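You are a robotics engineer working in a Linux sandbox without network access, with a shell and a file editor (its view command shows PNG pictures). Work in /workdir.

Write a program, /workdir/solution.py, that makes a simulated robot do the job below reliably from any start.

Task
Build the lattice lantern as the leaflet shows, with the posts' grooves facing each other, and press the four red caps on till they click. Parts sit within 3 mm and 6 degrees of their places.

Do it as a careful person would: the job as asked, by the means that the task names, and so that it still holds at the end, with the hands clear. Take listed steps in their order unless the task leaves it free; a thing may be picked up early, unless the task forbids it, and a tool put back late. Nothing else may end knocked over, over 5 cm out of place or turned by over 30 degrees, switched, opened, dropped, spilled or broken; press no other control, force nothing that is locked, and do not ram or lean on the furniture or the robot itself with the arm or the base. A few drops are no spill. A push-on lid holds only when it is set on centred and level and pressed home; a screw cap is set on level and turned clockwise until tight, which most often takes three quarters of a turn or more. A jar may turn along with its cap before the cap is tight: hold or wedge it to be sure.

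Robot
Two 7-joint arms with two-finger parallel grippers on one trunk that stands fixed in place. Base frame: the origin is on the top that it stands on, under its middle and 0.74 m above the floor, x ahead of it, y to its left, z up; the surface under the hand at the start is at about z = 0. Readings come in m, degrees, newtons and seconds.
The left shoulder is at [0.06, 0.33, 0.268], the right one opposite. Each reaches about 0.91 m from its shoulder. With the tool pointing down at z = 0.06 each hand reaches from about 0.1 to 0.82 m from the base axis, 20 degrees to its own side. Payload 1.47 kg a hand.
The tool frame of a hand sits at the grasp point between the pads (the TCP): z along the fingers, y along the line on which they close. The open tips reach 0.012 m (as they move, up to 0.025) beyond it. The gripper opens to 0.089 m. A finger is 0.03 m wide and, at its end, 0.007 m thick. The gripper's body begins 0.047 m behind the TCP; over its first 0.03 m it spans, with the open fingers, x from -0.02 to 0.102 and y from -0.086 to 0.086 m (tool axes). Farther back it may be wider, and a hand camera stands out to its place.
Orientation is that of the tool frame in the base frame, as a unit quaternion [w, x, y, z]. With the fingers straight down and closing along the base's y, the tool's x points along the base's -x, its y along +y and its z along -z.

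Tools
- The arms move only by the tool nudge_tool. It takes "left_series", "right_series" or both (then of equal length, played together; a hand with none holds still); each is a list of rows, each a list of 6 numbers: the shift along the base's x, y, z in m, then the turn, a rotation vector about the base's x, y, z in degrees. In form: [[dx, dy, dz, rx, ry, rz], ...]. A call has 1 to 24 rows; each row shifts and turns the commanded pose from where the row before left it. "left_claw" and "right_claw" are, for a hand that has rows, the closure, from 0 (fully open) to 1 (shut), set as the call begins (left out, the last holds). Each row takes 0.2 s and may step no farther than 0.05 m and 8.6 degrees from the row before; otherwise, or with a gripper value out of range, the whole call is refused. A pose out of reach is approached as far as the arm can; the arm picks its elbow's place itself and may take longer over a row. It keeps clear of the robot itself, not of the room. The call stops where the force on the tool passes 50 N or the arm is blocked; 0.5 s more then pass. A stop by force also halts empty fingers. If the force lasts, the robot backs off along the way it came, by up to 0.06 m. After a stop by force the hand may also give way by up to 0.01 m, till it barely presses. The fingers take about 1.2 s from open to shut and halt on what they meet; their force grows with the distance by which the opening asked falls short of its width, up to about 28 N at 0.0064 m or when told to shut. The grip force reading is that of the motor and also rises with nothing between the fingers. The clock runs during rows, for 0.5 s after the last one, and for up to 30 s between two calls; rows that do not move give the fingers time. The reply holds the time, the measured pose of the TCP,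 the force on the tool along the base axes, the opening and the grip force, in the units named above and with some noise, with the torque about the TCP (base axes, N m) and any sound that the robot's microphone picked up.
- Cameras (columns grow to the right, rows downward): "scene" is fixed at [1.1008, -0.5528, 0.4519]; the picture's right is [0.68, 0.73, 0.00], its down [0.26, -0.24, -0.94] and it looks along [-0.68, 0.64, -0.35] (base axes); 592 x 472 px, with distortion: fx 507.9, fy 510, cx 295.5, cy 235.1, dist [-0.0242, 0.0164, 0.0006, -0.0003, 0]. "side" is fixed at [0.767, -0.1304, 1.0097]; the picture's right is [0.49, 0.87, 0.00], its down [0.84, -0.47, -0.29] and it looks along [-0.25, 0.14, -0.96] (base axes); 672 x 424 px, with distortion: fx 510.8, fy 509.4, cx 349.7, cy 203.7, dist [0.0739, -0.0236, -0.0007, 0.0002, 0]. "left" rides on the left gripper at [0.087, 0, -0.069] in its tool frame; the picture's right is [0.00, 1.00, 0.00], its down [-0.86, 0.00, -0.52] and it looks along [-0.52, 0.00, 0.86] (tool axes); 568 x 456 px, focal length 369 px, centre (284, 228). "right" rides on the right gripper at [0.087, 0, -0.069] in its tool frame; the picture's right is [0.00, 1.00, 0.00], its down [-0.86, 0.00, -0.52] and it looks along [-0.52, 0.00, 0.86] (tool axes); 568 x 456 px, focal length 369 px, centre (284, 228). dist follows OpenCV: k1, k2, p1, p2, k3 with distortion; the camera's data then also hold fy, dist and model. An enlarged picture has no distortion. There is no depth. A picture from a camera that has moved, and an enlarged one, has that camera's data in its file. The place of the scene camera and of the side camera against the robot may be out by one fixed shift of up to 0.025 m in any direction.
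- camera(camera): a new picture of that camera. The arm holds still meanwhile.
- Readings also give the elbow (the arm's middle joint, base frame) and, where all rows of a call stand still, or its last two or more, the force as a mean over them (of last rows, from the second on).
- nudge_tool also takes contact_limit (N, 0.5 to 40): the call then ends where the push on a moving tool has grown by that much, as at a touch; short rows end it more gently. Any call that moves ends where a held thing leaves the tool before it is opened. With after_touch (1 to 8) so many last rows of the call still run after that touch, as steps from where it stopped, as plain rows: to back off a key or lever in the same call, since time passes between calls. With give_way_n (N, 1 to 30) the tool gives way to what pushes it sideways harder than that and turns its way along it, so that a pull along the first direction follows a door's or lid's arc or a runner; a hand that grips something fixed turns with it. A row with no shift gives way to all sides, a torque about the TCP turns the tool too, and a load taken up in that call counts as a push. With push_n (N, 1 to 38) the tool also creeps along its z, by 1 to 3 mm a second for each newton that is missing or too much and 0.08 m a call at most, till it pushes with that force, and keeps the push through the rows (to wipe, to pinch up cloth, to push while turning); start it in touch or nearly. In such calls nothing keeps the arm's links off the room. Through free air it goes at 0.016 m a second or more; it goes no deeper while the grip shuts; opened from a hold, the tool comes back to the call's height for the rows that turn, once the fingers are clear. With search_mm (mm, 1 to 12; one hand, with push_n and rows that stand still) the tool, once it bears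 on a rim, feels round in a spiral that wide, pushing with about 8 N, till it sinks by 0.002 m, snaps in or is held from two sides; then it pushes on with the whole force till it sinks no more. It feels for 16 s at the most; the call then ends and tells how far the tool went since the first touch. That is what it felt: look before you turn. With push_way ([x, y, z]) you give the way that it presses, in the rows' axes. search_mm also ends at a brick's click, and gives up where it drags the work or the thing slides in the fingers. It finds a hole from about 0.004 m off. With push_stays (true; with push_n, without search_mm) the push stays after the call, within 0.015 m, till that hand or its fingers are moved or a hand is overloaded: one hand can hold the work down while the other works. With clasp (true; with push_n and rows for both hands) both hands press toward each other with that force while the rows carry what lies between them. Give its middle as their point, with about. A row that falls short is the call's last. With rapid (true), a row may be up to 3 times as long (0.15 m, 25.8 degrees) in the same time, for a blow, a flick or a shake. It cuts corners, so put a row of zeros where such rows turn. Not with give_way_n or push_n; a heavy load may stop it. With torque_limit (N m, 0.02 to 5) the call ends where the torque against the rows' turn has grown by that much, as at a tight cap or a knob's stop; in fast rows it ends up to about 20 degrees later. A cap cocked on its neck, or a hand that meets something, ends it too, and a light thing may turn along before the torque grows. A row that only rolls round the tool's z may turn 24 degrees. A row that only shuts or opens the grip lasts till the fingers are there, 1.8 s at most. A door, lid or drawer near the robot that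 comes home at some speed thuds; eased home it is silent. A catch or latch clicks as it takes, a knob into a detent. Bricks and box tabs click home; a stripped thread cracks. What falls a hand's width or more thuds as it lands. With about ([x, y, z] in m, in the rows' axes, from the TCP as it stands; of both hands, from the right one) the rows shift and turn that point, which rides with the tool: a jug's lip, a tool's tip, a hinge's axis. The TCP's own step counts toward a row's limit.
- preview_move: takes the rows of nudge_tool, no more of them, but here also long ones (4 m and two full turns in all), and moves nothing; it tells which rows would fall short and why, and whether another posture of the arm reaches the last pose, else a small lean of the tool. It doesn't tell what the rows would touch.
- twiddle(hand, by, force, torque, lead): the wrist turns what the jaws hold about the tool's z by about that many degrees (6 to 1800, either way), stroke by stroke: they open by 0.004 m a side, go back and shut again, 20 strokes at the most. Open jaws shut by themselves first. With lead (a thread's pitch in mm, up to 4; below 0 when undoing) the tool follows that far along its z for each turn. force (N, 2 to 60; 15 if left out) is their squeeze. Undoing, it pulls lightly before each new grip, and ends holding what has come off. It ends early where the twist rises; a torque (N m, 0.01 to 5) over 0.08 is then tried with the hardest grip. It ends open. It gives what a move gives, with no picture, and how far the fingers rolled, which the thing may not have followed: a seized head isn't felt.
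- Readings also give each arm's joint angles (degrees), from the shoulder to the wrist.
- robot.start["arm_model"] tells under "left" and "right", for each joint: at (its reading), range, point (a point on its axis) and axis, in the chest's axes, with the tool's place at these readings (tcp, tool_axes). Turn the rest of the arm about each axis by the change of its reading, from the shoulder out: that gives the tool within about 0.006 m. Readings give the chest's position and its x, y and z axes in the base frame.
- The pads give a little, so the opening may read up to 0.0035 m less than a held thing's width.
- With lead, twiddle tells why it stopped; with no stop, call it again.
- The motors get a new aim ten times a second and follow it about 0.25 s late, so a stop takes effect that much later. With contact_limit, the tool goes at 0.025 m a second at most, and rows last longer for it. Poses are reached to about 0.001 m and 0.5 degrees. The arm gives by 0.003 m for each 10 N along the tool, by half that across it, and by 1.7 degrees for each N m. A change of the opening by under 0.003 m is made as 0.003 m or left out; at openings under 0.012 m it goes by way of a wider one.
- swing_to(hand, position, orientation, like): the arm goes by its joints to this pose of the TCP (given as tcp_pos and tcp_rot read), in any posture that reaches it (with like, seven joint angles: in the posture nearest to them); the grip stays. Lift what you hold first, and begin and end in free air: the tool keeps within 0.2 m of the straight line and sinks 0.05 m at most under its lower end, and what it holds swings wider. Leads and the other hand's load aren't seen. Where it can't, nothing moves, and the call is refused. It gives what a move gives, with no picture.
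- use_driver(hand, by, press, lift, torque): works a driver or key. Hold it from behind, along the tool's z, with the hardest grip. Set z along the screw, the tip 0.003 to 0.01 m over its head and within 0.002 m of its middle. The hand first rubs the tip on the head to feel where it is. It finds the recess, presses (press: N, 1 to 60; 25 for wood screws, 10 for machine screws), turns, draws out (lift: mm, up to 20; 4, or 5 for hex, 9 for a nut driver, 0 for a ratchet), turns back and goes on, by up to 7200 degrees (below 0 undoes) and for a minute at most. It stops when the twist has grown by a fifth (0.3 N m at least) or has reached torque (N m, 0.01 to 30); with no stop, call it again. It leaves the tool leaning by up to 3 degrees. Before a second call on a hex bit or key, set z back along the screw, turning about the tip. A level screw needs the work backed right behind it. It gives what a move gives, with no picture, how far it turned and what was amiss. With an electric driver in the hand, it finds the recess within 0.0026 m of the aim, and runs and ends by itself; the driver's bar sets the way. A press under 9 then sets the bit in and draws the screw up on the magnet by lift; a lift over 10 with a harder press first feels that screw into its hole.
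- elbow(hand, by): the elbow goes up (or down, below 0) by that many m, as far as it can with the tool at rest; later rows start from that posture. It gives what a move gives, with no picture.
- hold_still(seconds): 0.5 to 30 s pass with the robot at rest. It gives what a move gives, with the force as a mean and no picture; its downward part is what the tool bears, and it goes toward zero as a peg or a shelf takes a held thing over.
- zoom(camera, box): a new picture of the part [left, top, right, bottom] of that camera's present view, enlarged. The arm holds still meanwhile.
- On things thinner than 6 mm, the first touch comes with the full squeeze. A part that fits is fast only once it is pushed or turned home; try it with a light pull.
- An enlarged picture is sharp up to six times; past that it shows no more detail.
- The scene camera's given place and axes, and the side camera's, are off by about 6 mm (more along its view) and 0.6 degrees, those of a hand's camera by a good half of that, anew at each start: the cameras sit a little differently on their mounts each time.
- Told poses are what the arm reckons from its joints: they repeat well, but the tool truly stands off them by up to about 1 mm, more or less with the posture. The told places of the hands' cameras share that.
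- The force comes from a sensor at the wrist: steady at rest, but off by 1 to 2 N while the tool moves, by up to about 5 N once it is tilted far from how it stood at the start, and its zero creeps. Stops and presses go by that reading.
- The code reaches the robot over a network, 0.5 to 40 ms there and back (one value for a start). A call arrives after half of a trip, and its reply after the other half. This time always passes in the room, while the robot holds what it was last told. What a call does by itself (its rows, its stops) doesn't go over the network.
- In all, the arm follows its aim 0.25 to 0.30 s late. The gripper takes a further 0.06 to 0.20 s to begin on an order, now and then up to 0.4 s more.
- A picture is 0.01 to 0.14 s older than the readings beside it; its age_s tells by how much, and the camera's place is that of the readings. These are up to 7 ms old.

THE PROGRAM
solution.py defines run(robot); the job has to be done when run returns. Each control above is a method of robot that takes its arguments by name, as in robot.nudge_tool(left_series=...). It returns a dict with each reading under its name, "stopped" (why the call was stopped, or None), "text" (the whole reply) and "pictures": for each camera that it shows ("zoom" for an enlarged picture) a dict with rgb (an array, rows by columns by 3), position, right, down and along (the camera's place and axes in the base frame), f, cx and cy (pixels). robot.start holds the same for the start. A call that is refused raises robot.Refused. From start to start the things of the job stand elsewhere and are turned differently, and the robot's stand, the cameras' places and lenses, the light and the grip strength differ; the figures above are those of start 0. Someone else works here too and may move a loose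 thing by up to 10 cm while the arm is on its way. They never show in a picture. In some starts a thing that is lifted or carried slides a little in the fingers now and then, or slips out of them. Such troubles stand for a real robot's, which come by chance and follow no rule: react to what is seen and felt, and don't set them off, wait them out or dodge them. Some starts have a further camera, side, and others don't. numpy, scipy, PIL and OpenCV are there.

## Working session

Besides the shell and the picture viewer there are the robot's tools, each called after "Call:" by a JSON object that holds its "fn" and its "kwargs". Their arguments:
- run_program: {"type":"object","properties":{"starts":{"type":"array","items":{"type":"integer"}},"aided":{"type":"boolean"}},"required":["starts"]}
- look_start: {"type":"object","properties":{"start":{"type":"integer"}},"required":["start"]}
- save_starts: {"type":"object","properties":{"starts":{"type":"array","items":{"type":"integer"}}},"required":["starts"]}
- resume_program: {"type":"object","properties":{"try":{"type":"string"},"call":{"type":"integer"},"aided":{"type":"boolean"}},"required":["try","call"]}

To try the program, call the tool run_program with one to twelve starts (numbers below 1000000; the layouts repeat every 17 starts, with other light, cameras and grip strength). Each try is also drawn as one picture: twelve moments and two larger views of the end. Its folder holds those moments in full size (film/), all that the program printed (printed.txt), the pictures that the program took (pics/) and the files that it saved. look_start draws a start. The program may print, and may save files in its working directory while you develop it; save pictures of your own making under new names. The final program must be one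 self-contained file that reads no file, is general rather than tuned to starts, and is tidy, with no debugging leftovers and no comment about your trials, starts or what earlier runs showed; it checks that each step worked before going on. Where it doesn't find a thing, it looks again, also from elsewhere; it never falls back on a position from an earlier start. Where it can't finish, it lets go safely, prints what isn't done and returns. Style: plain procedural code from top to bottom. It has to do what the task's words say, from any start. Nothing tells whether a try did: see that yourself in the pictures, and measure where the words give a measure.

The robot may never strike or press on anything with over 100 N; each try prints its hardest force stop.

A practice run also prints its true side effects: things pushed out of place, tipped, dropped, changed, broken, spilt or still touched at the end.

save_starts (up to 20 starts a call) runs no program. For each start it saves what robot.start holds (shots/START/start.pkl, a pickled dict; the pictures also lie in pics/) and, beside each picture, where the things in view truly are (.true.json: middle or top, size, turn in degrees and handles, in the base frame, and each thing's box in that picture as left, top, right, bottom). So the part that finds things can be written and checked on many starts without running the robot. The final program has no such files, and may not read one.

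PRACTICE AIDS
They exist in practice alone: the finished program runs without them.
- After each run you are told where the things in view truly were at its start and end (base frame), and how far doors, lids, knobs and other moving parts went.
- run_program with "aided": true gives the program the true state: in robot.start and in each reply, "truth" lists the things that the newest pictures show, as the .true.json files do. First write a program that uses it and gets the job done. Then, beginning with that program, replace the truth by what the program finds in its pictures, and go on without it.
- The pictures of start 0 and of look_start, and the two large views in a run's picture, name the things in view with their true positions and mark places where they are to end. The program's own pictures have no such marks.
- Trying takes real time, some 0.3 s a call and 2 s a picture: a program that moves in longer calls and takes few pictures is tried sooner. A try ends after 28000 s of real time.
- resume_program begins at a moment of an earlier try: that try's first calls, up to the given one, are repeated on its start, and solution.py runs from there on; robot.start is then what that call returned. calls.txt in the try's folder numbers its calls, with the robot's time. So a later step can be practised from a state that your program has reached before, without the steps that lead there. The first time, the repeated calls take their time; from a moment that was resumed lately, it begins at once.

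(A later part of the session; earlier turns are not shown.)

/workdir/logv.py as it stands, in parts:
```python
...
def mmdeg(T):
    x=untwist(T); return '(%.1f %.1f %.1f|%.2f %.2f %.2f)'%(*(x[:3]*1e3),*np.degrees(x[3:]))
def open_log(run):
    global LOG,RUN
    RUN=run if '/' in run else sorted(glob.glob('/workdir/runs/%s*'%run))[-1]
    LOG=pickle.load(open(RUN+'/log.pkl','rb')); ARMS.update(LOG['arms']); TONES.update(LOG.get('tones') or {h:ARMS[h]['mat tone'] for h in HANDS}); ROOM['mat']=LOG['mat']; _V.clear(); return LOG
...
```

Call:
{"fn": "run_program", "kwargs": {"starts": [51,53,56,62]}}

```text
start 51: the program ran to its end; ended at 759 s after 431 calls; force stops 0; side effects: none; picture: runs/022_start51/film.png
truly, at the start (base frame, m): oak lantern base middle [0.425, 0.02, 0.029], turned 90.0 degrees; red candle cup middle [0.608, -0.182, 0.024], turned 73.0 degrees; battery candle middle [0.624, 0.195, 0.037], turned 99.0 degrees; grooved walnut post middle [0.546, -0.305, 0.096], turned 90.0 degrees; lattice panel middle [0.492, 0.325, 0.064], turned 90.0 degrees; maple rail middle [0.271, 0.29, 0.017], turned -146.0 degrees; grooved walnut post middle [0.492, -0.305, 0.096], turned 90.0 degrees; lattice panel middle [0.444, 0.325, 0.064], turned 90.0 degrees; maple rail middle [0.411, 0.187, 0.022], turned 81.0 degrees; grooved walnut post middle [0.438, -0.305, 0.096], turned 90.0 degrees; lattice panel middle [0.396, 0.325, 0.064], turned 90.0 degrees; maple rail middle [0.555, -0.106, 0.022], turned 178.0 degrees; grooved walnut post middle [0.384, -0.305, 0.096], turned 90.0 degrees; lattice panel middle [0.348, 0.325, 0.064], turned 90.0 degrees; maple rail middle [0.538, 0.191, 0.022], turned 92.0 degrees; oak top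 frame middle [0.41, -0.163, 0.017], turned 90.0 degrees
truly, at the end (base frame, m): oak lantern base middle [0.425, 0.02, 0.029], turned 90.0 degrees; red candle cup middle [0.363, 0.516, 0.012], turned -29.0 degrees; battery candle middle [0.624, 0.195, 0.037], turned 99.0 degrees; grooved walnut post middle [0.546, -0.305, 0.096], turned 90.0 degrees; lattice panel middle [0.492, 0.325, 0.064], turned 90.0 degrees; maple rail middle [0.271, 0.29, 0.017], turned -146.0 degrees; grooved walnut post middle [0.492, -0.305, 0.096], turned 90.0 degrees; lattice panel middle [0.444, 0.325, 0.064], turned 90.0 degrees; maple rail middle [0.411, 0.187, 0.022], turned 81.0 degrees; grooved walnut post middle [0.438, -0.305, 0.096], turned 90.0 degrees; lattice panel middle [0.396, 0.325, 0.064], turned 90.0 degrees; maple rail middle [0.555, -0.106, 0.022], turned 178.0 degrees; grooved walnut post middle [0.384, -0.305, 0.096], turned 90.0 degrees; lattice panel middle [0.348, 0.325, 0.064], turned 90.0 degrees; maple rail middle [0.538, 0.191, 0.022], turned 92.0 degrees; oak top frame middle [0.41, -0.163, 0.017], turned 90.0 degrees
Trying again: the lantern is not where it was.
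Trying again: the cup is not seen in its seat.
Trying again: no cup can be gripped where it lies.
Trying again: the cup lies otherwise than it seemed.
Trying again: no cup can be gripped where it lies.
Trying again: no cup can be gripped where it lies.
Trying again: no cup can be gripped where it lies.
Trying again: the cup lies otherwise than it seemed.
Trying again: no cup can be gripped where it lies.
Trying again: no cup can be gripped where it lies.
Traceback (most recent call last):
  File "solution.py", line 2157, in run
    try: _run(robot)
         ~~~~^^^^^^^
  File "solution.py", line 2082, in run
    while to_do and build(to_do[0]):
                    ~~~~~^^^^^^^^^^
  File "solution.py", line 2187, in build
    NOW['setbacks']=0; r=_build(kind)
                         ~~~~~~^^^^^^
  File "solution.py", line 2057, in build
    work_on(kind)
    ~~~~~~~^^^^^^
  File "solution.py", line 2021, in work_on
    hand = holder()
  File "solution.py", line 2136, in holder
    if NOW.get('setbacks',0)>MAXSET: raise RuntimeError('too many setbacks')
                                     ^^^^^^^^^^^^^^^^^^^^^^^^^^^^^^^^^^^^^^^
RuntimeError: too many setbacks

real 1032 cpu 377 calls 431 sim 758.7

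start 53: the program ran to its end; ended at 1389 s after 981 calls; force stops 0; side effects: lantern panel1 on the floor; picture: runs/022_start53/film.png
truly, at the start (base frame, m): oak lantern base middle [0.425, 0.02, 0.029], turned 90.0 degrees; red candle cup middle [0.622, -0.301, 0.024], turned -87.0 degrees; battery candle middle [0.617, 0.13, 0.037], turned -128.0 degrees; grooved walnut post middle [0.546, -0.305, 0.096], turned 90.0 degrees; lattice panel middle [0.492, 0.325, 0.064], turned 90.0 degrees; maple rail middle [0.379, 0.202, 0.022], turned -62.0 degrees; grooved walnut post middle [0.492, -0.305, 0.096], turned 90.0 degrees; lattice panel middle [0.444, 0.325, 0.064], turned 90.0 degrees; maple rail middle [0.304, 0.2, 0.022], turned 105.0 degrees; grooved walnut post middle [0.438, -0.305, 0.096], turned 90.0 degrees; lattice panel middle [0.396, 0.325, 0.064], turned 90.0 degrees; maple rail middle [0.452, 0.21, 0.022], turned -79.0 degrees; grooved walnut post middle [0.384, -0.305, 0.096], turned 90.0 degrees; lattice panel middle [0.348, 0.325, 0.064], turned 90.0 degrees; maple rail middle [0.519, 0.176, 0.022], turned -79.0 degrees; oak top frame middle [0.41, -0.163, 0.017], turned 90.0 degrees
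truly, at the end (base frame, m): oak lantern base middle [0.425, 0.02, 0.029], turned 90.0 degrees; red candle cup middle [0.425, 0.02, 0.05], turned 69.0 degrees; battery candle middle [0.425, 0.02, 0.076], turned -39.0 degrees; grooved walnut post middle [0.372, -0.034, 0.098], turned 1.0 degrees; lattice panel middle [0.735, 0.398, -0.737], turned -7.0 degrees; maple rail middle [0.379, 0.202, 0.022], turned -62.0 degrees; grooved walnut post middle [0.371, 0.074, 0.098], turned -90.0 degrees; lattice panel middle [0.426, -0.033, 0.086], turned 0.0 degrees; maple rail middle [0.304, 0.2, 0.022], turned 105.0 degrees; grooved walnut post middle [0.48, -0.034, 0.098], turned 90.0 degrees; lattice panel middle [0.372, 0.021, 0.086], turned 90.0 degrees; maple rail middle [0.452, 0.21, 0.022], turned -79.0 degrees; grooved walnut post middle [0.479, 0.074, 0.098], turned -180.0 degrees; lattice panel middle [0.48, 0.021, 0.086], turned -89.0 degrees; maple rail middle [0.519, 0.176, 0.022], turned -79.0 degrees; oak top frame middle [0.41, -0.163, 0.017], turned 90.0 degrees
Trying again: test drop.
Trying again: the post has left the fingers.
Trying again: the post lies otherwise than it seemed.
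Trying again: the post does not sit right.
Trying again: test drop.
Trying again: the panel has left the fingers.
Trying again: the panel is not where it was.
Trying again: no panel is seen.
Trying again: no panel is seen.
Trying again: no panel is seen.
Trying again: no panel is seen.
Trying again: no panel is seen.
Trying again: no panel is seen.
Trying again: no panel is seen.
Traceback (most recent call last):
  File "solution.py", line 2157, in run
    try: _run(robot)
         ~~~~^^^^^^^
  File "solution.py", line 2082, in run
    while to_do and build(to_do[0]):
                    ~~~~~^^^^^^^^^^
  File "solution.py", line 2187, in build
    NOW['setbacks']=0; r=_build(kind)
                         ~~~~~~^^^^^^
  File "solution.py", line 2057, in build
    work_on(kind)
    ~~~~~~~^^^^^^
  File "solution.py", line 2021, in work_on
    hand = holder()
  File "solution.py", line 2136, in holder
    if NOW.get('setbacks',0)>MAXSET: raise RuntimeError('too many setbacks')
                                     ^^^^^^^^^^^^^^^^^^^^^^^^^^^^^^^^^^^^^^^
RuntimeError: too many setbacks

real 1930 cpu 335 calls 979 sim 1389.0

start 56: the program ran to its end; ended at 1247 s after 868 calls; force stops 0; side effects: none; picture: runs/022_start56/film.png
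truly, at the start (base frame, m): oak lantern base middle [0.425, 0.02, 0.029], turned 90.0 degrees; red candle cup middle [0.623, -0.356, 0.024], turned 172.0 degrees; battery candle middle [0.509, 0.157, 0.037], turned 159.0 degrees; grooved walnut post middle [0.546, -0.305, 0.096], turned 90.0 degrees; lattice panel middle [0.492, 0.325, 0.064], turned 90.0 degrees; maple rail middle [0.348, 0.185, 0.022], turned 90.0 degrees; grooved walnut post middle [0.492, -0.305, 0.096], turned 90.0 degrees; lattice panel middle [0.444, 0.325, 0.064], turned 90.0 degrees; maple rail middle [0.306, 0.039, 0.022], turned -109.0 degrees; grooved walnut post middle [0.438, -0.305, 0.096], turned 90.0 degrees; lattice panel middle [0.396, 0.325, 0.064], turned 90.0 degrees; maple rail middle [0.444, 0.185, 0.022], turned 90.0 degrees; grooved walnut post middle [0.384, -0.305, 0.096], turned 90.0 degrees; lattice panel middle [0.348, 0.325, 0.064], turned 90.0 degrees; maple rail middle [0.446, 0.399, 0.022], turned 176.0 degrees; oak top frame middle [0.41, -0.163, 0.017], turned 90.0 degrees
truly, at the end (base frame, m): oak lantern base middle [0.429, 0.02, 0.029], turned 90.0 degrees; red candle cup middle [0.449, -0.002, 0.05], turned 38.0 degrees; battery candle middle [0.448, -0.003, 0.076], turned -117.0 degrees; grooved walnut post middle [0.375, -0.034, 0.098], turned 0.0 degrees; lattice panel middle [0.375, 0.021, 0.086], turned 91.0 degrees; maple rail middle [0.347, 0.185, 0.022], turned 90.0 degrees; grooved walnut post middle [0.375, 0.074, 0.098], turned -90.0 degrees; lattice panel middle [0.429, -0.034, 0.086], turned 41.0 degrees; maple rail middle [0.306, 0.039, 0.022], turned -109.0 degrees; grooved walnut post middle [0.483, -0.034, 0.098], turned 91.0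 degrees; lattice panel middle [0.483, 0.02, 0.086], turned -90.0 degrees; maple rail middle [0.444, 0.185, 0.022], turned 90.0 degrees; grooved walnut post middle [0.483, 0.074, 0.098], turned -179.0 degrees; lattice panel middle [0.428, 0.074, 0.086], turned 180.0 degrees; maple rail middle [0.446, 0.399, 0.022], turned 176.0 degrees; oak top frame middle [0.41, -0.163, 0.017], turned 90.0 degrees
Trying again: test drop.
Trying again: the post has left the fingers.
Trying again: the post lies otherwise than it seemed.
Trying again: the post does not sit right.
Trying again: test drop.
Trying again: the panel has left the fingers.
Trying again: test drop.
Trying again: the panel has left the fingers.
Traceback (most recent call last):
  File "solution.py", line 2157, in run
    try: _run(robot)
         ~~~~^^^^^^^
  File "solution.py", line 2082, in run
    while to_do and build(to_do[0]):
                    ~~~~~^^^^^^^^^^
  File "solution.py", line 2188, in build
    if kind==LAST and kind!='roof': raise RuntimeError('test ends')
                                    ^^^^^^^^^^^^^^^^^^^^^^^^^^^^^^^
RuntimeError: test ends

real 1800 cpu 280 calls 866 sim 1246.7

start 62: the program ran to its end; ended at 1219 s after 933 calls; force stops 0; side effects: none; picture: runs/022_start62/film.png
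truly, at the start (base frame, m): oak lantern base middle [0.425, 0.02, 0.029], turned 90.0 degrees; red candle cup middle [0.608, 0.03, 0.024], turned 23.0 degrees; battery candle middle [0.618, -0.353, 0.037], turned 69.0 degrees; grooved walnut post middle [0.546, -0.305, 0.096], turned 90.0 degrees; lattice panel middle [0.492, 0.325, 0.064], turned 90.0 degrees; maple rail middle [0.322, 0.151, 0.022], turned -26.0 degrees; grooved walnut post middle [0.492, -0.305, 0.096], turned 90.0 degrees; lattice panel middle [0.444, 0.325, 0.064], turned 90.0 degrees; maple rail middle [0.29, 0.332, 0.01], turned -93.0 degrees; grooved walnut post middle [0.438, -0.305, 0.096], turned 90.0 degrees; lattice panel middle [0.396, 0.325, 0.064], turned 90.0 degrees; maple rail middle [0.504, 0.166, 0.022], turned -174.0 degrees; grooved walnut post middle [0.384, -0.305, 0.096], turned 90.0 degrees; lattice panel middle [0.348, 0.325, 0.064], turned 90.0 degrees; maple rail middle [0.582, 0.129, 0.022], turned 178.0 degrees; oak top frame middle [0.41, -0.163, 0.017], turned 90.0 degrees
truly, at the end (base frame, m): oak lantern base middle [0.425, 0.02, 0.029], turned 90.0 degrees; red candle cup middle [0.425, 0.02, 0.05], turned -37.0 degrees; battery candle middle [0.425, 0.02, 0.076], turned 39.0 degrees; grooved walnut post middle [0.479, -0.034, 0.098], turned 89.0 degrees; lattice panel middle [0.492, 0.325, 0.064], turned 90.0 degrees; maple rail middle [0.322, 0.151, 0.022], turned -26.0 degrees; grooved walnut post middle [0.371, 0.074, 0.098], turned -90.0 degrees; lattice panel middle [0.444, 0.325, 0.064], turned 90.0 degrees; maple rail middle [0.29, 0.332, 0.01], turned -93.0 degrees; grooved walnut post middle [0.371, -0.034, 0.098], turned 0.0 degrees; lattice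 panel middle [0.396, 0.325, 0.064], turned 90.0 degrees; maple rail middle [0.504, 0.166, 0.022], turned -174.0 degrees; grooved walnut post middle [0.594, -0.176, 0.022], turned 157.0 degrees; lattice panel middle [0.348, 0.325, 0.064], turned 90.0 degrees; maple rail middle [0.582, 0.129, 0.022], turned 178.0 degrees; oak top frame middle [0.41, -0.163, 0.017], turned 90.0 degrees
Trying again: test drop.
Trying again: the post has left the fingers.
Trying again: the post lies otherwise than it seemed.
Not done: post, panel, rail, frame, cap, roof.
real 1532 cpu 202 calls 933 sim 1219.1
```

```bash
cd /workdir && cut -c1-260 runs/022_start51/dbg.txt | grep -v 'checkpoint' | sed -n 1,140p
```

```text
[31 35s]    scores frame [(1.17, 0), (1.1, 0.1), (0.91, 0), (0.82, 0.1)]
[31 35s] stock frame 1 of 1 (422.4 16.9 24.6|-0.13 1.36 89.60)
[31 35s]    scores base [(1.09, 0), (1.08, 0), (0.81, 0), (0.78, 0)]
[31 35s] stock base 1 of 1 (381.0 495.0 -1.8|0.82 -0.55 0.37)
[31 35s]    scores post [(1.7, 0), (1.49, 0), (1.46, 0), (1.4, 0), (1.39, 0.1), (1.39, 0.1), (1.31, 0.1)]
[31 35s]    grooves [-12.  18.  24. -10.]
[31 35s]    grooves [-4.  8. 12. -8.]
[31 35s]    grooves [-19.   4.   6.  18.]
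[31 35s]    grooves [-15.   5.  -5.  11.]
[31 35s] stock post 4 of 4 (544.7 -304.0 41.2|-0.18 0.16 90.64) (490.8 -304.3 40.5|-0.14 0.30 89.40) (386.7 -304.1 41.0|-1.79 0.05 177.12) (439.8 -304.6 38.8|-0.84 -0.10 177.27)
[31 35s]    scores panel [(1.54, 0), (1.47, 0), (1.46, 0.1), (1.39, 0.1), (1.35, 0), (1.24, 0.1), (1.17, 0)]
[31 35s] stock panel 4 of 4 (489.4 323.4 16.9|-0.43 -0.42 89.93) (439.7 325.3 17.1|1.61 -0.19 89.83) (392.4 324.0 15.7|0.41 0.03 89.99) (343.2 324.1 14.4|1.06 0.80 90.14)
[31 35s]    scores leaflet [(1.39, 0), (0.96, 0), (0.9, 0), (0.61, 0)]
[31 35s] stock leaflet 1 of 1 (274.1 -10.8 2.1|-0.19 -0.91 -1.15)
[50 70s] calibrated right 6 6 0.7668 (0.9 -1.2 4.8|-0.16 -0.04 -0.33) part (423.9 19.9 27.3|0.08 0.22 90.31)
[90 117s] calibrated left 6 6 0.6103 (-0.4 -4.5 -1.4|-0.20 -0.15 0.16) part (425.3 19.8 27.7|0.03 0.04 89.77)
[90 117s]    scores frame [(1.33, 0), (1.33, 0), (1.23, 0.1), (1.23, 0.1)]
[90 117s] stock frame 1 of 1 (424.2 19.8 27.0|-0.32 0.63 89.83)
[90 117s]    scores base [(1.12, 0), (1.04, 0), (0.77, 0), (0.76, 0)]
[90 117s] stock base 1 of 1 (379.9 497.1 -1.7|2.10 -0.16 -0.27)
[90 117s]    scores post [(1.78, 0), (1.77, 0), (1.73, 0), (1.73, 0), (1.7, 0), (1.68, 0), (1.65, 0)]
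[90 117s]    grooves [ 16.   5. -12. -13.]
[90 117s]    grooves [  4.   9. -19.  15.]
[90 117s]    grooves [ 11.  18. -19.  15.]
[90 117s]    grooves [ 17.  20. -14.  -9.]
[90 117s] stock post 4 of 4 (491.6 -304.7 35.0|0.19 0.03 89.26) (437.4 -305.0 34.8|0.21 0.01 88.36) (383.2 -305.3 34.5|0.08 -0.01 178.11) (546.1 -304.4 33.1|-0.05 0.13 90.96)
[90 117s]    scores panel [(1.57, 0), (1.57, 0), (1.57, 0), (1.56, 0), (1.47, 0.1), (1.47, 0.1), (1.46, 0.1)]
[90 117s] stock panel 4 of 4 (442.5 327.2 16.5|1.91 0.02 89.61) (492.5 325.1 15.3|0.17 -0.19 89.62) (392.4 328.5 16.6|3.37 0.36 89.39) (346.0 326.1 15.4|1.21 1.08 89.93)
[90 117s]    scores leaflet [(1.41, 0), (1.41, 0), (0.91, 0), (0.88, 0)]
[90 117s] stock leaflet 1 of 1 (274.7 -9.6 1.0|-0.32 0.46 -1.09)
[90 117s]    scores roof [(1.74, 0), (1.14, 0.3), (1.0, 0.2), (0.88, 0)]
[90 117s] stock roof 1 of 1 (608.0 -17.3 10.9|0.12 -0.21 57.40)
[90 117s]    scores cup [(1.74, 0), (1.35, 0.1), (1.31, 0.1), (1.26, 0.2)]
[90 117s] stock cup 1 of 1 (606.2 -181.5 12.2|-0.70 1.33 3.52)
[90 117s]    scores rail [(1.57, 0), (1.54, 0), (1.48, 0), (1.46, 0.1), (1.45, 0.1), (1.39, 0.1), (1.34, 0.05)]
[90 117s] stock rail 3 of 4 (411.1 187.2 11.1|0.29 -0.30 80.53) (270.6 288.8 6.5|-2.42 -6.13 35.00) (537.9 191.0 11.2|0.65 0.58 91.90)
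[90 117s]    scores candle [(1.52, 0), (1.39, 0.1), (0.8, 0.1), (0.75, 0.1)]
[90 117s] stock candle 1 of 1 (623.5 194.8 12.3|0.48 0.30 6.03)
[90 117s]    scores cap [(1.75, 0), (1.69, 0), (1.69, 0), (1.62, 0), (1.45, 0), (1.42, 0.1), (1.41, 0)]
[90 117s] stock cap 4 of 4 (546.3 386.3 22.3|11.44 91.22 -10.27) (632.4 373.4 22.9|-101.25 49.10 92.82) (464.6 421.9 21.1|58.22 74.89 -57.39) (601.1 123.4 22.0|102.88 37.75 -105.65)
[91 117s] scene camera (-8.0 5.7 8.0|-0.46 0.37 -0.34) 0.7538
[91 117s] FETCH cup left seat 0 cost 2.7806 hold (-4.7 -0.0 28.2|-168.77 45.22 -22.22) open 0.0748
[99 158s]    scores cup [(1.94, 0), (1.94, 0), (1.62, 0.1), (1.16, 0.1)]
[99 158s] measured cup (606.2 -181.5 12.2|-0.74 1.31 -0.01) -> (608.2 -182.7 11.4|-0.55 -0.78 0.97) 
[104 163s] last look 0.1668 0.9777
[107 168s] gripped 0.0497 off [ 0.   0.  -0.2 -0.4  0.  -0.1] [-0.2, 0.2, -0.1]
[109 171s] DELIVER cup seat 0 rise 0.002 q [  20.   -4.    0.  141.   17.   53. -141.]
[121 186s] lantern ('(-0.5 -1.1 0.6|-0.00 0.00 -0.30)', 0.1) ('(-0.5 12.3 -0.0|0.00 -0.00 -0.15)', 0.13)
[124 187s]   scene (0.2 0.2 0.6|0.00 0.00 -0.00) 0.271
[124 187s] hold cup ('(-0.0 0.1 0.2|0.17 -0.10 0.36)', 1.77, 0.86) ('(0.2 0.1 0.0|-0.08 0.15 1.40)', 1.67, 0.89) (-0.0 0.0 0.0|0.03 -0.02 0.13) 0.8663 
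[124 187s] SETBACK the lantern is not where it was
[151 220s] lantern ('(-1.1 -0.5 0.4|-0.00 0.00 0.05)', 0.45) ('(-1.3 -0.5 0.4|-0.00 0.00 0.03)', 0.46)
[151 220s]    scores candle [(1.68, 0), (1.07, 0.1), (1.06, 0.1), (1.03, 0.2)]
[151 220s] stock candle 1 of 1 (623.0 194.8 12.5|-1.19 -0.53 -5.17)
[151 220s]    scores post [(1.79, 0), (1.77, 0), (1.72, 0), (1.71, 0), (1.67, 0), (1.64, 0), (1.63, 0)]
[151 220s]    grooves [ 15.  12.  -4. -22.]
[151 220s]    grooves [ 16.  11.  -8. -13.]
[151 220s]    grooves [  9.  10. -18.  16.]
[151 220s]    grooves [ 20.  20. -12.  -8.]
[151 220s] stock post 4 of 4 (437.0 -305.1 34.8|0.13 0.25 89.38) (491.3 -304.8 34.8|0.09 0.20 89.78) (382.8 -305.4 34.6|0.10 0.20 88.64) (545.8 -303.9 32.5|0.17 -0.08 91.40)
[151 220s]    scores panel [(1.55, 0), (1.53, 0), (1.45, 0), (1.44, 0.1), (1.43, 0.1), (1.41, 0), (1.41, 0)]
[151 220s] stock panel 4 of 4 (491.7 324.8 15.2|0.30 0.30 89.53) (442.6 326.0 15.0|1.22 0.44 89.69) (392.1 328.4 14.9|3.20 0.57 89.48) (345.9 325.9 14.3|1.78 0.19 88.26)
[151 220s]    scores rail [(1.66, 0), (1.62, 0), (1.61, 0), (1.56, 0), (1.54, 0), (1.53, 0), (1.51, 0.1)]
[151 220s] stock rail 4 of 4 (536.6 192.2 15.0|4.93 -3.40 92.46) (273.2 285.5 13.0|0.77 -8.35 34.61) (409.6 186.1 17.3|5.42 1.67 80.35) (253.5 299.1 -1.5|67.12 16.98 35.55)
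[151 220s]    scores frame [(1.32, 0), (1.21, 0.1), (0.97, 0), (0.88, 0.1)]
[151 220s] stock frame 1 of 1 (423.8 19.9 27.0|-0.45 0.26 89.82)
[151 220s]    scores cap [(1.7, 0), (1.7, 0), (1.66, 0), (1.65, 0), (1.61, 0), (1.59, 0), (1.54, 0)]
[151 220s] stock cap 4 of 4 (599.4 123.9 23.1|105.49 45.08 -98.29) (545.1 386.9 19.4|11.67 81.48 -12.78) (464.6 421.5 20.5|56.27 71.42 -58.02) (631.9 373.5 22.7|-101.00 49.66 91.54)
[151 220s]    scores roof [(1.8, 0), (1.78, 0), (1.08, 0.2), (0.93, 0.3)]
[151 220s] stock roof 1 of 1 (608.4 -17.3 11.3|0.43 -0.90 57.46)
[153 248s] DELIVER cup seat 0 rise 0.002 q [ 33.  -7.   0. 141. -13.  54. 132.]
[164 259s] lantern ('(-0.5 1.1 0.3|-0.00 -0.00 -0.02)', 0.39) ('(1.4 1.1 -0.2|-0.00 -0.00 -0.02)', 0.4)
[164 259s] seat cup sights [0. 0. 0.] moved [0. 0. 0.] 0.0 base 
[168 262s]   scene (0.0 0.2 0.5|-0.00 0.00 -0.00) 0.5378
[168 262s] hold cup ('(-0.1 -0.0 0.1|-0.50 0.07 -0.35)', 1.91, 0.95) ('(-0.1 -0.0 0.1|0.03 0.06 -2.68)', 1.79, 0.95) (-0.0 -0.0 0.0|-0.07 -0.00 0.02) 0.9478 
[174 273s] feel (0, 0) off [ 0.8 -0.2  0.2  0.2 -0.3  0.4] sunk 7.0287 force [ 0.2 -0.3  0.2] [ 1.  2. -1.]
[176 275s] push 5 short -0.1376 force [0.  0.1 0.2]
[186 285s] lantern ('(-0.2 0.3 0.5|0.00 0.00 0.23)', 0.03) ('(-2.0 -4.2 0.1|0.00 -0.00 -1.28)', 0.09)
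[187 285s]   scene (-0.3 0.1 0.5|0.00 0.00 -0.00) 0.6154
[187 285s] seated cup [-4.   4.9  1.5] 17.1129 [(0.56, 0.28, 0.2), (0.46, 0.18, 0.05), (0.41, 0.1, 0)] 
[187 285s] SETBACK the cup is not seen in its seat
[213 313s] lantern ('(-0.5 1.5 -2.7|0.00 -0.00 0.10)', 0.39) ('(3.2 2.5 -2.3|0.00 0.00 -0.42)', 0.49)
[213 313s]    scores candle [(1.57, 0), (1.5, 0), (1.46, 0.1), (1.37, 0.1)]
[213 313s] stock candle 1 of 1 (622.2 196.5 13.3|2.19 1.74 -1.45)
[213 313s]    scores post [(1.76, 0), (1.72, 0), (1.72, 0), (1.67, 0), (1.65, 0), (1.56, 0), (1.55, 0)]
[213 313s]    grooves [16. 20. -7. -8.]
[213 313s]    grooves [ 14.  14.  -4. -18.]
[213 313s]    grooves [12. 14. -5. -8.]
[213 313s]    grooves [ 8. 12. -6. -3.]
[213 313s] stock post 4 of 4 (545.8 -304.2 35.6|-0.48 0.29 91.10) (437.2 -304.5 36.2|-0.04 0.42 91.19) (490.9 -304.3 36.2|-0.07 0.53 89.51) (382.8 -305.1 36.0|0.05 0.71 91.04)
[213 313s]    scores panel [(1.53, 0), (1.53, 0), (1.42, 0), (1.42, 0.1), (1.42, 0.1), (1.41, 0), (1.32, 0.1)]
[213 313s] stock panel 4 of 4 (493.0 325.5 14.9|-0.40 -0.65 89.74) (442.8 325.8 14.2|0.60 0.27 89.76) (392.5 325.7 14.4|1.75 1.41 89.68) (342.1 328.4 13.8|4.36 0.83 89.43)
[213 313s]    scores rail [(1.72, 0), (1.7, 0), (1.64, 0), (1.61, 0), (1.56, 0), (1.56, 0), (1.45, 0.1)]
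[213 313s] stock rail 4 of 4 (273.2 290.0 5.1|-3.34 -10.26 33.88) (410.2 186.3 13.3|-1.34 3.61 80.59) (537.6 190.9 10.6|0.01 0.29 91.89) (645.9 -498.0 5.8|68.69 69.19 69.52)
[213 313s]    scores frame [(1.67, 0), (1.36, 0), (1.36, 0), (1.26, 0.1)]
[213 313s] stock frame 1 of 1 (408.9 -162.7 12.2|-0.10 -0.09 0.25)
[213 313s]    scores cap [(1.75, 0), (1.74, 0), (1.74, 0), (1.73, 0), (1.72, 0), (1.72, 0), (1.64, 0)]
[213 313s] stock cap 4 of 4 (546.1 386.5 21.2|10.24 91.29 -11.24) (632.1 373.7 22.0|-101.05 50.67 91.94) (464.4 421.5 21.6|56.32 72.06 -59.03) (598.8 124.4 23.9|107.40 46.24 -95.34)
[213 313s]    scores roof [(1.82, 0), (1.82, 0), (1.1, 0.2), (0.99, 0.3)]
[213 313s] stock roof 1 of 1 (607.9 -16.3 15.0|0.96 -0.37 57.70)
[213 313s]    scores cup [(1.35, 0.1), (1.34, 0.1), (1.27, 0.1), (1.15, 0.1)]
[213 313s] stock cup 1 of 1 (378.5 516.8 27.3|-139.74 -21.92 98.31)
[221 352s]    scores cup [(1.0, 0.1), (0.92, 0.1), (0.91, 0), (0.91, 0.1)]
[221 352s] measured cup (378.5 516.8 27.3|2.06 -110.01 1.44) -> (361.8 518.3 44.1|154.49 49.08 11.91) 
[221 352s] SETBACK no cup can be gripped where it lies
[248 385s] lantern ('(2.2 -2.3 0.4|-0.00 -0.00 0.13)', 0.44) ('(4.0 -2.5 0.5|-0.00 -0.00 0.17)', 0.6)
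[248 385s]    scores candle [(1.71, 0), (1.68, 0), (1.14, 0.1), (1.1, 0.1)]
[248 385s] stock candle 1 of 1 (624.8 194.4 11.1|0.24 -0.23 3.79)
[248 385s]    scores post [(1.72, 0), (1.69, 0), (1.69, 0), (1.68, 0), (1.68, 0), (1.64, 0), (1.57, 0)]
[248 385s]    grooves [  9.  14. -16. -19.]
[248 385s]    grooves [  8.  17. -18. -11.]
[248 385s]    grooves [ -5.  14. -20.  -3.]
[248 385s]    grooves [  3.  22. -13. -13.]
[248 385s] stock post 4 of 4 (383.5 -306.0 37.5|-0.06 0.19 91.50) (545.1 -304.0 35.5|0.11 -0.28 90.17) (491.1 -304.0 36.7|0.06 -0.24 88.61) (437.1 -305.6 36.7|-0.19 0.21 89.94)
[248 385s]    scores panel [(1.68, 0), (1.67, 0), (1.46, 0), (1.45, 0), (1.42, 0), (1.42, 0), (1.37, 0.1)]
[248 385s] stock panel 4 of 4 (493.4 325.4 16.6|-0.04 -0.70 89.99) (443.5 326.2 17.1|0.95 0.01 89.93) (343.7 326.8 16.4|3.13 1.80 89.64) (393.2 327.2 15.5|2.48 0.45 89.19)
[248 385s]    scores rail [(1.67, 0), (1.65, 0), (1.62, 0), (1.62, 0), (1.51, 0), (1.5, 0), (1.4, 0.1)]
[248 385s] stock rail 4 of 4 (274.5 290.5 8.8|0.20 -10.19 33.29) (538.4 190.8 11.1|0.33 0.00 91.85) (406.6 187.9 12.2|12.25 10.76 80.23) (644.7 -240.1 4.0|68.59 70.81 68.06)
[248 385s]    scores frame [(1.68, 0), (1.68, 0), (1.31, 0), (1.21, 0.1)]
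[248 385s] stock frame 1 of 1 (408.6 -162.8 11.1|-0.26 -0.25 0.06)
[248 385s]    scores cap [(1.74, 0), (1.74, 0), (1.72, 0), (1.68, 0), (1.66, 0), (1.6, 0), (1.52, 0)]
[248 385s] stock cap 4 of 4 (633.0 373.7 22.4|-100.85 47.13 94.48) (546.9 387.1 20.6|12.37 91.02 -12.09) (601.6 122.8 19.0|99.82 38.25 -104.76) (465.0 421.2 22.7|56.07 72.86 -58.46)
[248 385s]    scores roof [(1.72, 0), (1.69, 0), (1.26, 0.2), (1.15, 0.3)]
[248 385s] stock roof 1 of 1 (609.0 -17.8 14.5|-3.11 -2.06 57.10)
[248 385s]    scores cup [(1.21, 0), (1.2, 0.1), (1.19, 0.1), (1.17, 0.1)]
[248 385s] stock cup 1 of 1 (380.9 501.6 42.1|6.30 -8.02 2.82)
[248 385s] FETCH cup left seat 0 cost 0.9656 hold (4.7 -0.0 28.2|-168.77 -45.22 22.22) open 0.0748
[256 424s]    scores cup [(1.41, 0.1), (1.35, 0.1), (1.33, 0.1), (1.31, 0.1)]
[256 424s] measured cup (380.9 501.6 42.1|6.52 -7.83 -0.45) -> (372.4 522.0 34.6|4.81 -141.49 18.12) 
[256 424s] SETBACK the cup lies otherwise than it seemed
[264 437s]    scores cup [(1.35, 0), (1.09, 0.1), (1.08, 0.1), (1.08, 0.2)]
[264 437s] measured cup (372.4 522.0 34.6|27.51 -137.79 9.99) -> (363.3 520.9 34.6|56.49 -146.94 6.72) 
[264 437s] SETBACK no cup can be gripped where it lies
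[289 465s] lantern ('(1.4 -0.2 0.5|0.00 0.00 -0.01)', 0.52) ('(3.4 -0.4 0.6|0.00 -0.00 -0.22)', 0.43)
[289 465s]    scores candle [(1.55, 0), (1.5, 0), (1.43, 0.1), (1.43, 0.1)]
[289 465s] stock candle 1 of 1 (623.7 195.0 11.9|0.86 0.44 13.57)
[289 465s]    scores post [(1.77, 0), (1.77, 0), (1.76, 0), (1.71, 0), (1.69, 0), (1.64, 0), (1.64, 0)]
[289 465s]    grooves [ 18.  10. -10. -10.]
[289 465s]    grooves [ 15.   9.  -2. -21.]
[289 465s]    grooves [ 15.   8.  11. -18.]
```

View /workdir/runs/022_start51/film.png

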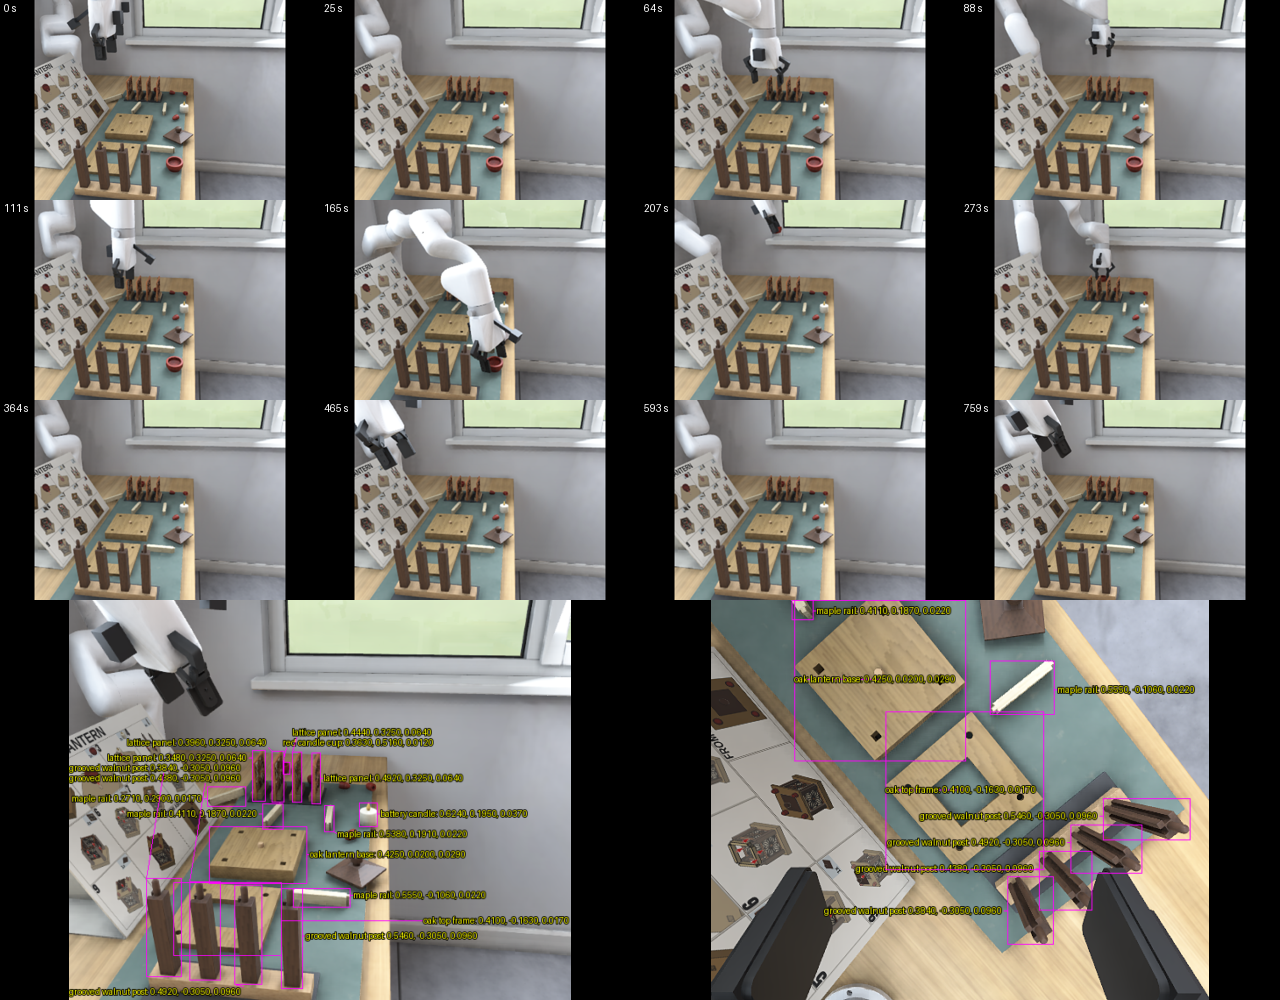

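```bash
cd /workdir && cat logv.py && sed -n 1,40p runs/022_start51/calls.txt | cut -c1-200 && ls runs/022_start51/pics | head -30 && cat mont.py
```

```text
exec(open('/workdir/off.py').read())
def dbg(*a): print(*a)
def mmdeg(T):
    x=untwist(T); return '(%.1f %.1f %.1f|%.2f %.2f %.2f)'%(*(x[:3]*1e3),*np.degrees(x[3:]))
def open_log(run):
    global LOG,RUN
    RUN=run if '/' in run else sorted(glob.glob('/workdir/runs/%s*'%run))[-1]
    LOG=pickle.load(open(RUN+'/log.pkl','rb')); ARMS.update(LOG['arms']); TONES.update(LOG.get('tones') or {h:ARMS[h]['mat tone'] for h in HANDS}); ROOM['mat']=LOG['mat']; _V.clear(); return LOG
_V={}
def picfile(n):
    fs=sorted(glob.glob(RUN+'/pics/*.png'),key=lambda f:int(f.split('/')[-1].split('_')[0])); fs=[f for f in fs if not f.split('/')[-1].startswith('000')]
    pics=[c[0] for c in LOG['calls'] if c[1] in('camera','zoom')]
    return fs[pics.index(n)+len(fs)-len(pics)]
def full(v):
    v=dict(v); v['image']=np.float32(cv2.imread(picfile(v['call']))[...,::-1])
    v.setdefault('camera',v.get('hand'))
    if v['camera']=='scene':
        v['clear']=np.ones(v['image'].shape[:2],np.float32)
        for T,w in v['hands']:
            for c in carry(T,box_corners(hand_boxes(w))): blank_out(v,c)
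        return v
    a=ARMS[v['camera']]; keep=a['mount']; a['mount']=inv(v['tool'])@v['pose']; mount_view(v); a['mount']=keep
    return v
def calls(a=0,b=10**9):
    for n,name,k,r in LOG['calls']:
        if a<=n<=b:
            h=k.get('hand') or k.get('camera') or ('left' if 'left_series' in k else 'right')
            s=''
            if name=='nudge_tool':
                R=np.array(k[h+'_series']); s='%d rows sum %s'%(len(R),np.r_[R.sum(0)[:3]*1e3,R.sum(0)[3:]].round(1).tolist())+''.join(' %s=%s'%(x,np.round(y,3)) for x,y in k.items() if 'series' not in x)
            if name=='swing_to': s='like %s'%np.round(k['like']).astype(int).tolist()
            if h+'_tcp_pos' in r: s+=' -> %s F%s M%s w%.1f'%((np.array(r[h+'_tcp_pos'])*1e3).round(1).tolist(),r[h+'_contact_force'],r[h+'_moment'],r[h+'_width']*1e3)+(' q%s'%np.round(r[h+'_joint angles']).astype(int).tolist() if name=='swing_to' else '')
            print(n,name[:5],h[0],s,(r.get('stopped') or '')[-60:])
def fits_at(n,who=None): return [f for f in LOG['fits'] if f['at']==n and (who is None or f['who']==who)]
def show(f,s=1,crop=None,moved=True):
    items=[(k,(f['result'][0] if moved else np.eye(4))@p) for k,p in f['items']]
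    return [draw(full(v),items,f['others']+v['held'],s=s,crop=crop) for v in f['views']]
def restore(n):
    import copy
    P,A,R=copy.deepcopy(LOG['snaps'][n]); PARTS[:]=P; [ARMS[h].update(A[h]) for h in A]; ROOM.update(R); ROOM['scene']=LOG.get('scene')
    for c in LOG['calls']:
        if c[0]<=n: NOW.update(c[3])
    if 'grips' not in SHAPES['cup']: make_grips()
def versus(*a): return ''
1 1.9 s nudge_tool
2 3.0 s nudge_tool
3 5.2 s swing_to
4 7.4 s swing_to
5 9.6 s swing_to
6 11.8 s swing_to
7 13.2 s swing_to
8 14.0 s nudge_tool
9 14.0 s camera
10 15.8 s swing_to
11 16.5 s nudge_tool
12 16.5 s camera
13 18.7 s swing_to
14 20.3 s nudge_tool
15 20.3 s camera
16 22.1 s nudge_tool
17 22.8 s nudge_tool
18 22.9 s camera
19 24.9 s swing_to
20 26.4 s swing_to
21 27.2 s nudge_tool
22 27.2 s camera
23 28.9 s swing_to
24 29.6 s nudge_tool
25 29.6 s camera
26 31.3 s swing_to
27 32.1 s nudge_tool
28 32.1 s camera
29 34.0 s nudge_tool
30 34.7 s nudge_tool
31 34.8 s camera
32 51.3 s swing_to
33 52.1 s nudge_tool
34 52.1 s camera
35 54.3 s swing_to
36 55.0 s nudge_tool
37 55.0 s camera
38 57.1 s swing_to
39 57.8 s nudge_tool
40 57.9 s camera
000_left.json
000_left.png
000_right.json
000_right.png
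000_scene.json
000_scene.png
000_side.json
000_side.png
011_left.json
011_left.png
014_left.json
014_left.png
018_left.json
018_left.png
021_left.json
021_left.png
026_right.json
026_right.png
029_right.json
029_right.png
033_right.json
033_right.png
036_right.json
036_right.png
040_right.json
040_right.png
043_right.json
043_right.png
047_right.json
047_right.png
import sys
from PIL import Image
out=sys.argv[1]; n=int(sys.argv[2]); sc=float(sys.argv[3]); fs=sys.argv[4:]
ims=[Image.open(f).convert('RGB') for f in fs]
ims=[i.resize((int(i.width*sc),int(i.height*sc)),Image.LANCZOS) for i in ims]
W=max(i.width for i in ims);H=max(i.height for i in ims)
M=Image.new('RGB',(W*n,H*((len(ims)+n-1)//n)))
for k,i in enumerate(ims): M.paste(i,(k%n*W,k//n*H))
M.save(out)
```

```bash
cd /workdir && python mont.py v/a.png 4 0.7 runs/022_start51/pics/0{11,14,18,21}_left.png runs/022_start51/pics/0{26,29,33,36}_right.png && cat off.py && python - <<'E'
exec(open('logv.py').read())
L=open_log('022_start51')
print(mmdeg(L['mat']), L['tones'])
for v in L['survey']: print(v['camera'], mmdeg(v['pose']))
E
```

```text
# offline helpers: exec the sources, load logs
import glob,pickle,time,sys
for f in sorted(glob.glob('/workdir/src/*.py')): exec(compile(open(f).read(),f,'exec'))
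np.set_printoptions(precision=2,suppress=True,linewidth=200)
make_shapes(); DEBUG=[]
def tool_of(r,h):
    q=r[h+'_tcp_rot']; T=shift(*r[h+'_tcp_pos']); T[:3,:3]=Rotation.from_quat([*q[1:],q[0]]).as_matrix(); return T
def log_views(run):
    out=[]
    for n,k,r in pickle.load(open(run+'/log.pkl','rb')):
        if n in('zoom','camera') and k['camera'] in HANDS:
            h=k['camera']; c=r['pictures']['zoom' if n=='zoom' else h]
            P=shift(*c['position']); P[:3,:3]=Rotation.from_matrix(np.array([c['right'],c['down'],c['along']]).T).as_matrix()
            im=c['rgb'].astype(np.float32); clear=np.ones(im.shape[:2],np.float32)
            out.append(dict(held=[],hand=h,pose=P,told=P.copy(),f=c['f'],centre=np.array([c['cx'],c['cy']])-0.5,image=im,clear=clear,tool=tool_of(r,h),width=r[h+'_width'],truth=r.get('truth'),r=r,zoom=n=='zoom'))
    for h in HANDS:
        t=np.concatenate([tones(v['image'])[::4,::4].reshape(-1,3) for v in out if v['hand']==h] or [np.zeros((1,3))])
        ARMS.setdefault(h,{})['mat tone']=np.median(t[greenish(t)],axis=0)
    return out
def draw(view,items,others=[],s=2,crop=None,col=(0,255,255)):
    im=cv2.resize(view['image'][...,::-1].astype(np.uint8),None,fx=s,fy=s,interpolation=cv2.INTER_CUBIC)
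    allp=[]
    for it in items:
        p,px,nr,ol,_=visible_edges(view,[it],[o for o in others+items if o is not it])
        for q,o in zip(px,ol):
            u=((q+.5)*s-.5); cv2.circle(im,(int(round(u[0]*16)),int(round(u[1]*16))),8,col if o else (255,128,0),-1,cv2.LINE_AA,4)
        allp.append(px)
    if crop and len(np.concatenate(allp)):
        px=np.concatenate(allp); a=np.maximum((px.min(0)-crop)*s,0).astype(int); b=((px.max(0)+crop)*s).astype(int); im=im[a[1]:b[1],a[0]:b[0]]
    return im
from rect import tile
KIND={'oak lantern base':'base','red candle cup':'cup','battery candle':'candle','grooved walnut post':'post','lattice panel':'panel','maple rail':'rail','oak top frame':'frame'}
def truth_items(truth):
    out=[]
    for t in truth:
        k=KIND.get(t['name'])
        if k is None: continue
        out.append((k,shift(*t['centre'])@turn('z',t['yaw']+(0 if k!='post' else 0))@shift(*-SHAPES[k]['middle'])))
    return out
NOM=shift(0.087,0,-0.069)@turn('y',-31.14)@turn('z',90)
def finger_mask(view,mount,grow):
    clear=np.ones(view['image'].shape[:2],np.uint8)
    boxes=hand_boxes(view['width'])[:8]+np.array([[-grow],[grow]])
    for c in box_corners(boxes):
        px=project(dict(view,pose=mount),c)[0]
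        cv2.fillConvexPoly(clear,cv2.convexHull(np.clip(px,-3e4,3e4).astype(np.int32)),0)
    clear[[0,1,-1,-2]]=0; clear[:,[0,1,-1,-2]]=0
    return clear.astype(np.float32)
def remount(view,mount,grow=0.002):
    T=view['told'].copy()@inv(NOM); T[:3,3]=view['tool'][:3,3]; view['T']=T
    view['pose']=T@mount; view['clear']=finger_mask(view,mount,grow)
def calibrate(obs,mount,B):
    def res(x):
        X=mount@twist(x[:6]); Bn=B@twist(np.r_[x[6:]])
        out=[x[:6]/np.r_[[0.006]*3,[0.012]*3]]
        for T,P,Bi,pivot,W in obs:
            out.append(W@untwist(inv(pivot)@P@inv(T@X)@Bn@inv(Bi)@pivot))
        return np.concatenate(out)
    s=least_squares(res,np.zeros(12),x_scale=1e-3)
    cov=inv(s.jac.T@s.jac)
    return mount@twist(s.x[:6]),B@twist(s.x[6:]),s.fun[6:].reshape(-1,6),np.sqrt(np.diag(cov))
def calib_views(W,kind,B):
    mount=NOM
    for rnd in range(2):
        obs=[]; sups=[]
        for v in W:
            remount(v,mount,(0.006,0.002)[rnd])
            pivot=shift(*carry(B,SHAPES[kind]['middle']))
            m,sup,info=fit([v],[(kind,B)],[],([4,4,5,1,1,1],[1,1,1,.3,.3,.3])[rnd],pivot)
            cov=inv(info)*0.3**2+np.diag(np.r_[[0.00015]*3,[0.0005]*3]**2)
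            obs.append((v['T'],v['pose'],m@B,pivot,np.linalg.cholesky(inv(cov)).T)); sups.append(sup); v['own']=m@B
        mount,B,r,sd=calibrate(obs,mount,B)
    for v in W: remount(v,mount)
    return mount,B
def residuals(views,kind,pose,others=[],reach=7):
    """rows: local xyz (mm), outward normal local, offset mm, strength, outline"""
    out=[]
    for v in views:
        pts,px,nr,ol,_=visible_edges(v,[(kind,pose)],others)
        e=edge_evidence(v,[(kind,pose)],others,pose,reach)
        if e is None: continue
        sl,st,off,ol,pix=e; k=(st/(1+(off*pix[:,None]/0.0015)**2)).argmax(1); r=np.arange(len(k))
        out.append(np.c_[carry(inv(pose),pts)*1e3,unit(sl[:,:3]),off[r,k]*pix*1e3,st[r,k],ol])
    return np.concatenate(out)
(465.0 21.3 0.0|0.00 0.00 0.00) {'scene': array([-0.18, -0.01,  4.75], dtype=float32), 'left': array([-0.2 ,  0.01,  4.59], dtype=float32), 'right': array([-0.16, -0.01,  5.08], dtype=float32)}
left (555.9 157.0 450.9|106.28 -106.60 -35.01)
left (537.3 157.8 461.5|127.18 -127.09 -0.23)
left (526.8 397.6 461.5|127.13 -127.32 -0.25)
left (456.4 326.8 458.0|123.78 -124.10 -7.25)
right (549.7 -74.6 447.2|106.77 -106.23 -35.20)
right (534.3 -74.6 455.4|127.45 -126.91 -0.49)
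right (523.7 -324.6 455.2|127.71 -126.83 -0.21)
right (451.9 -253.3 452.3|123.93 -123.53 -6.79)
```

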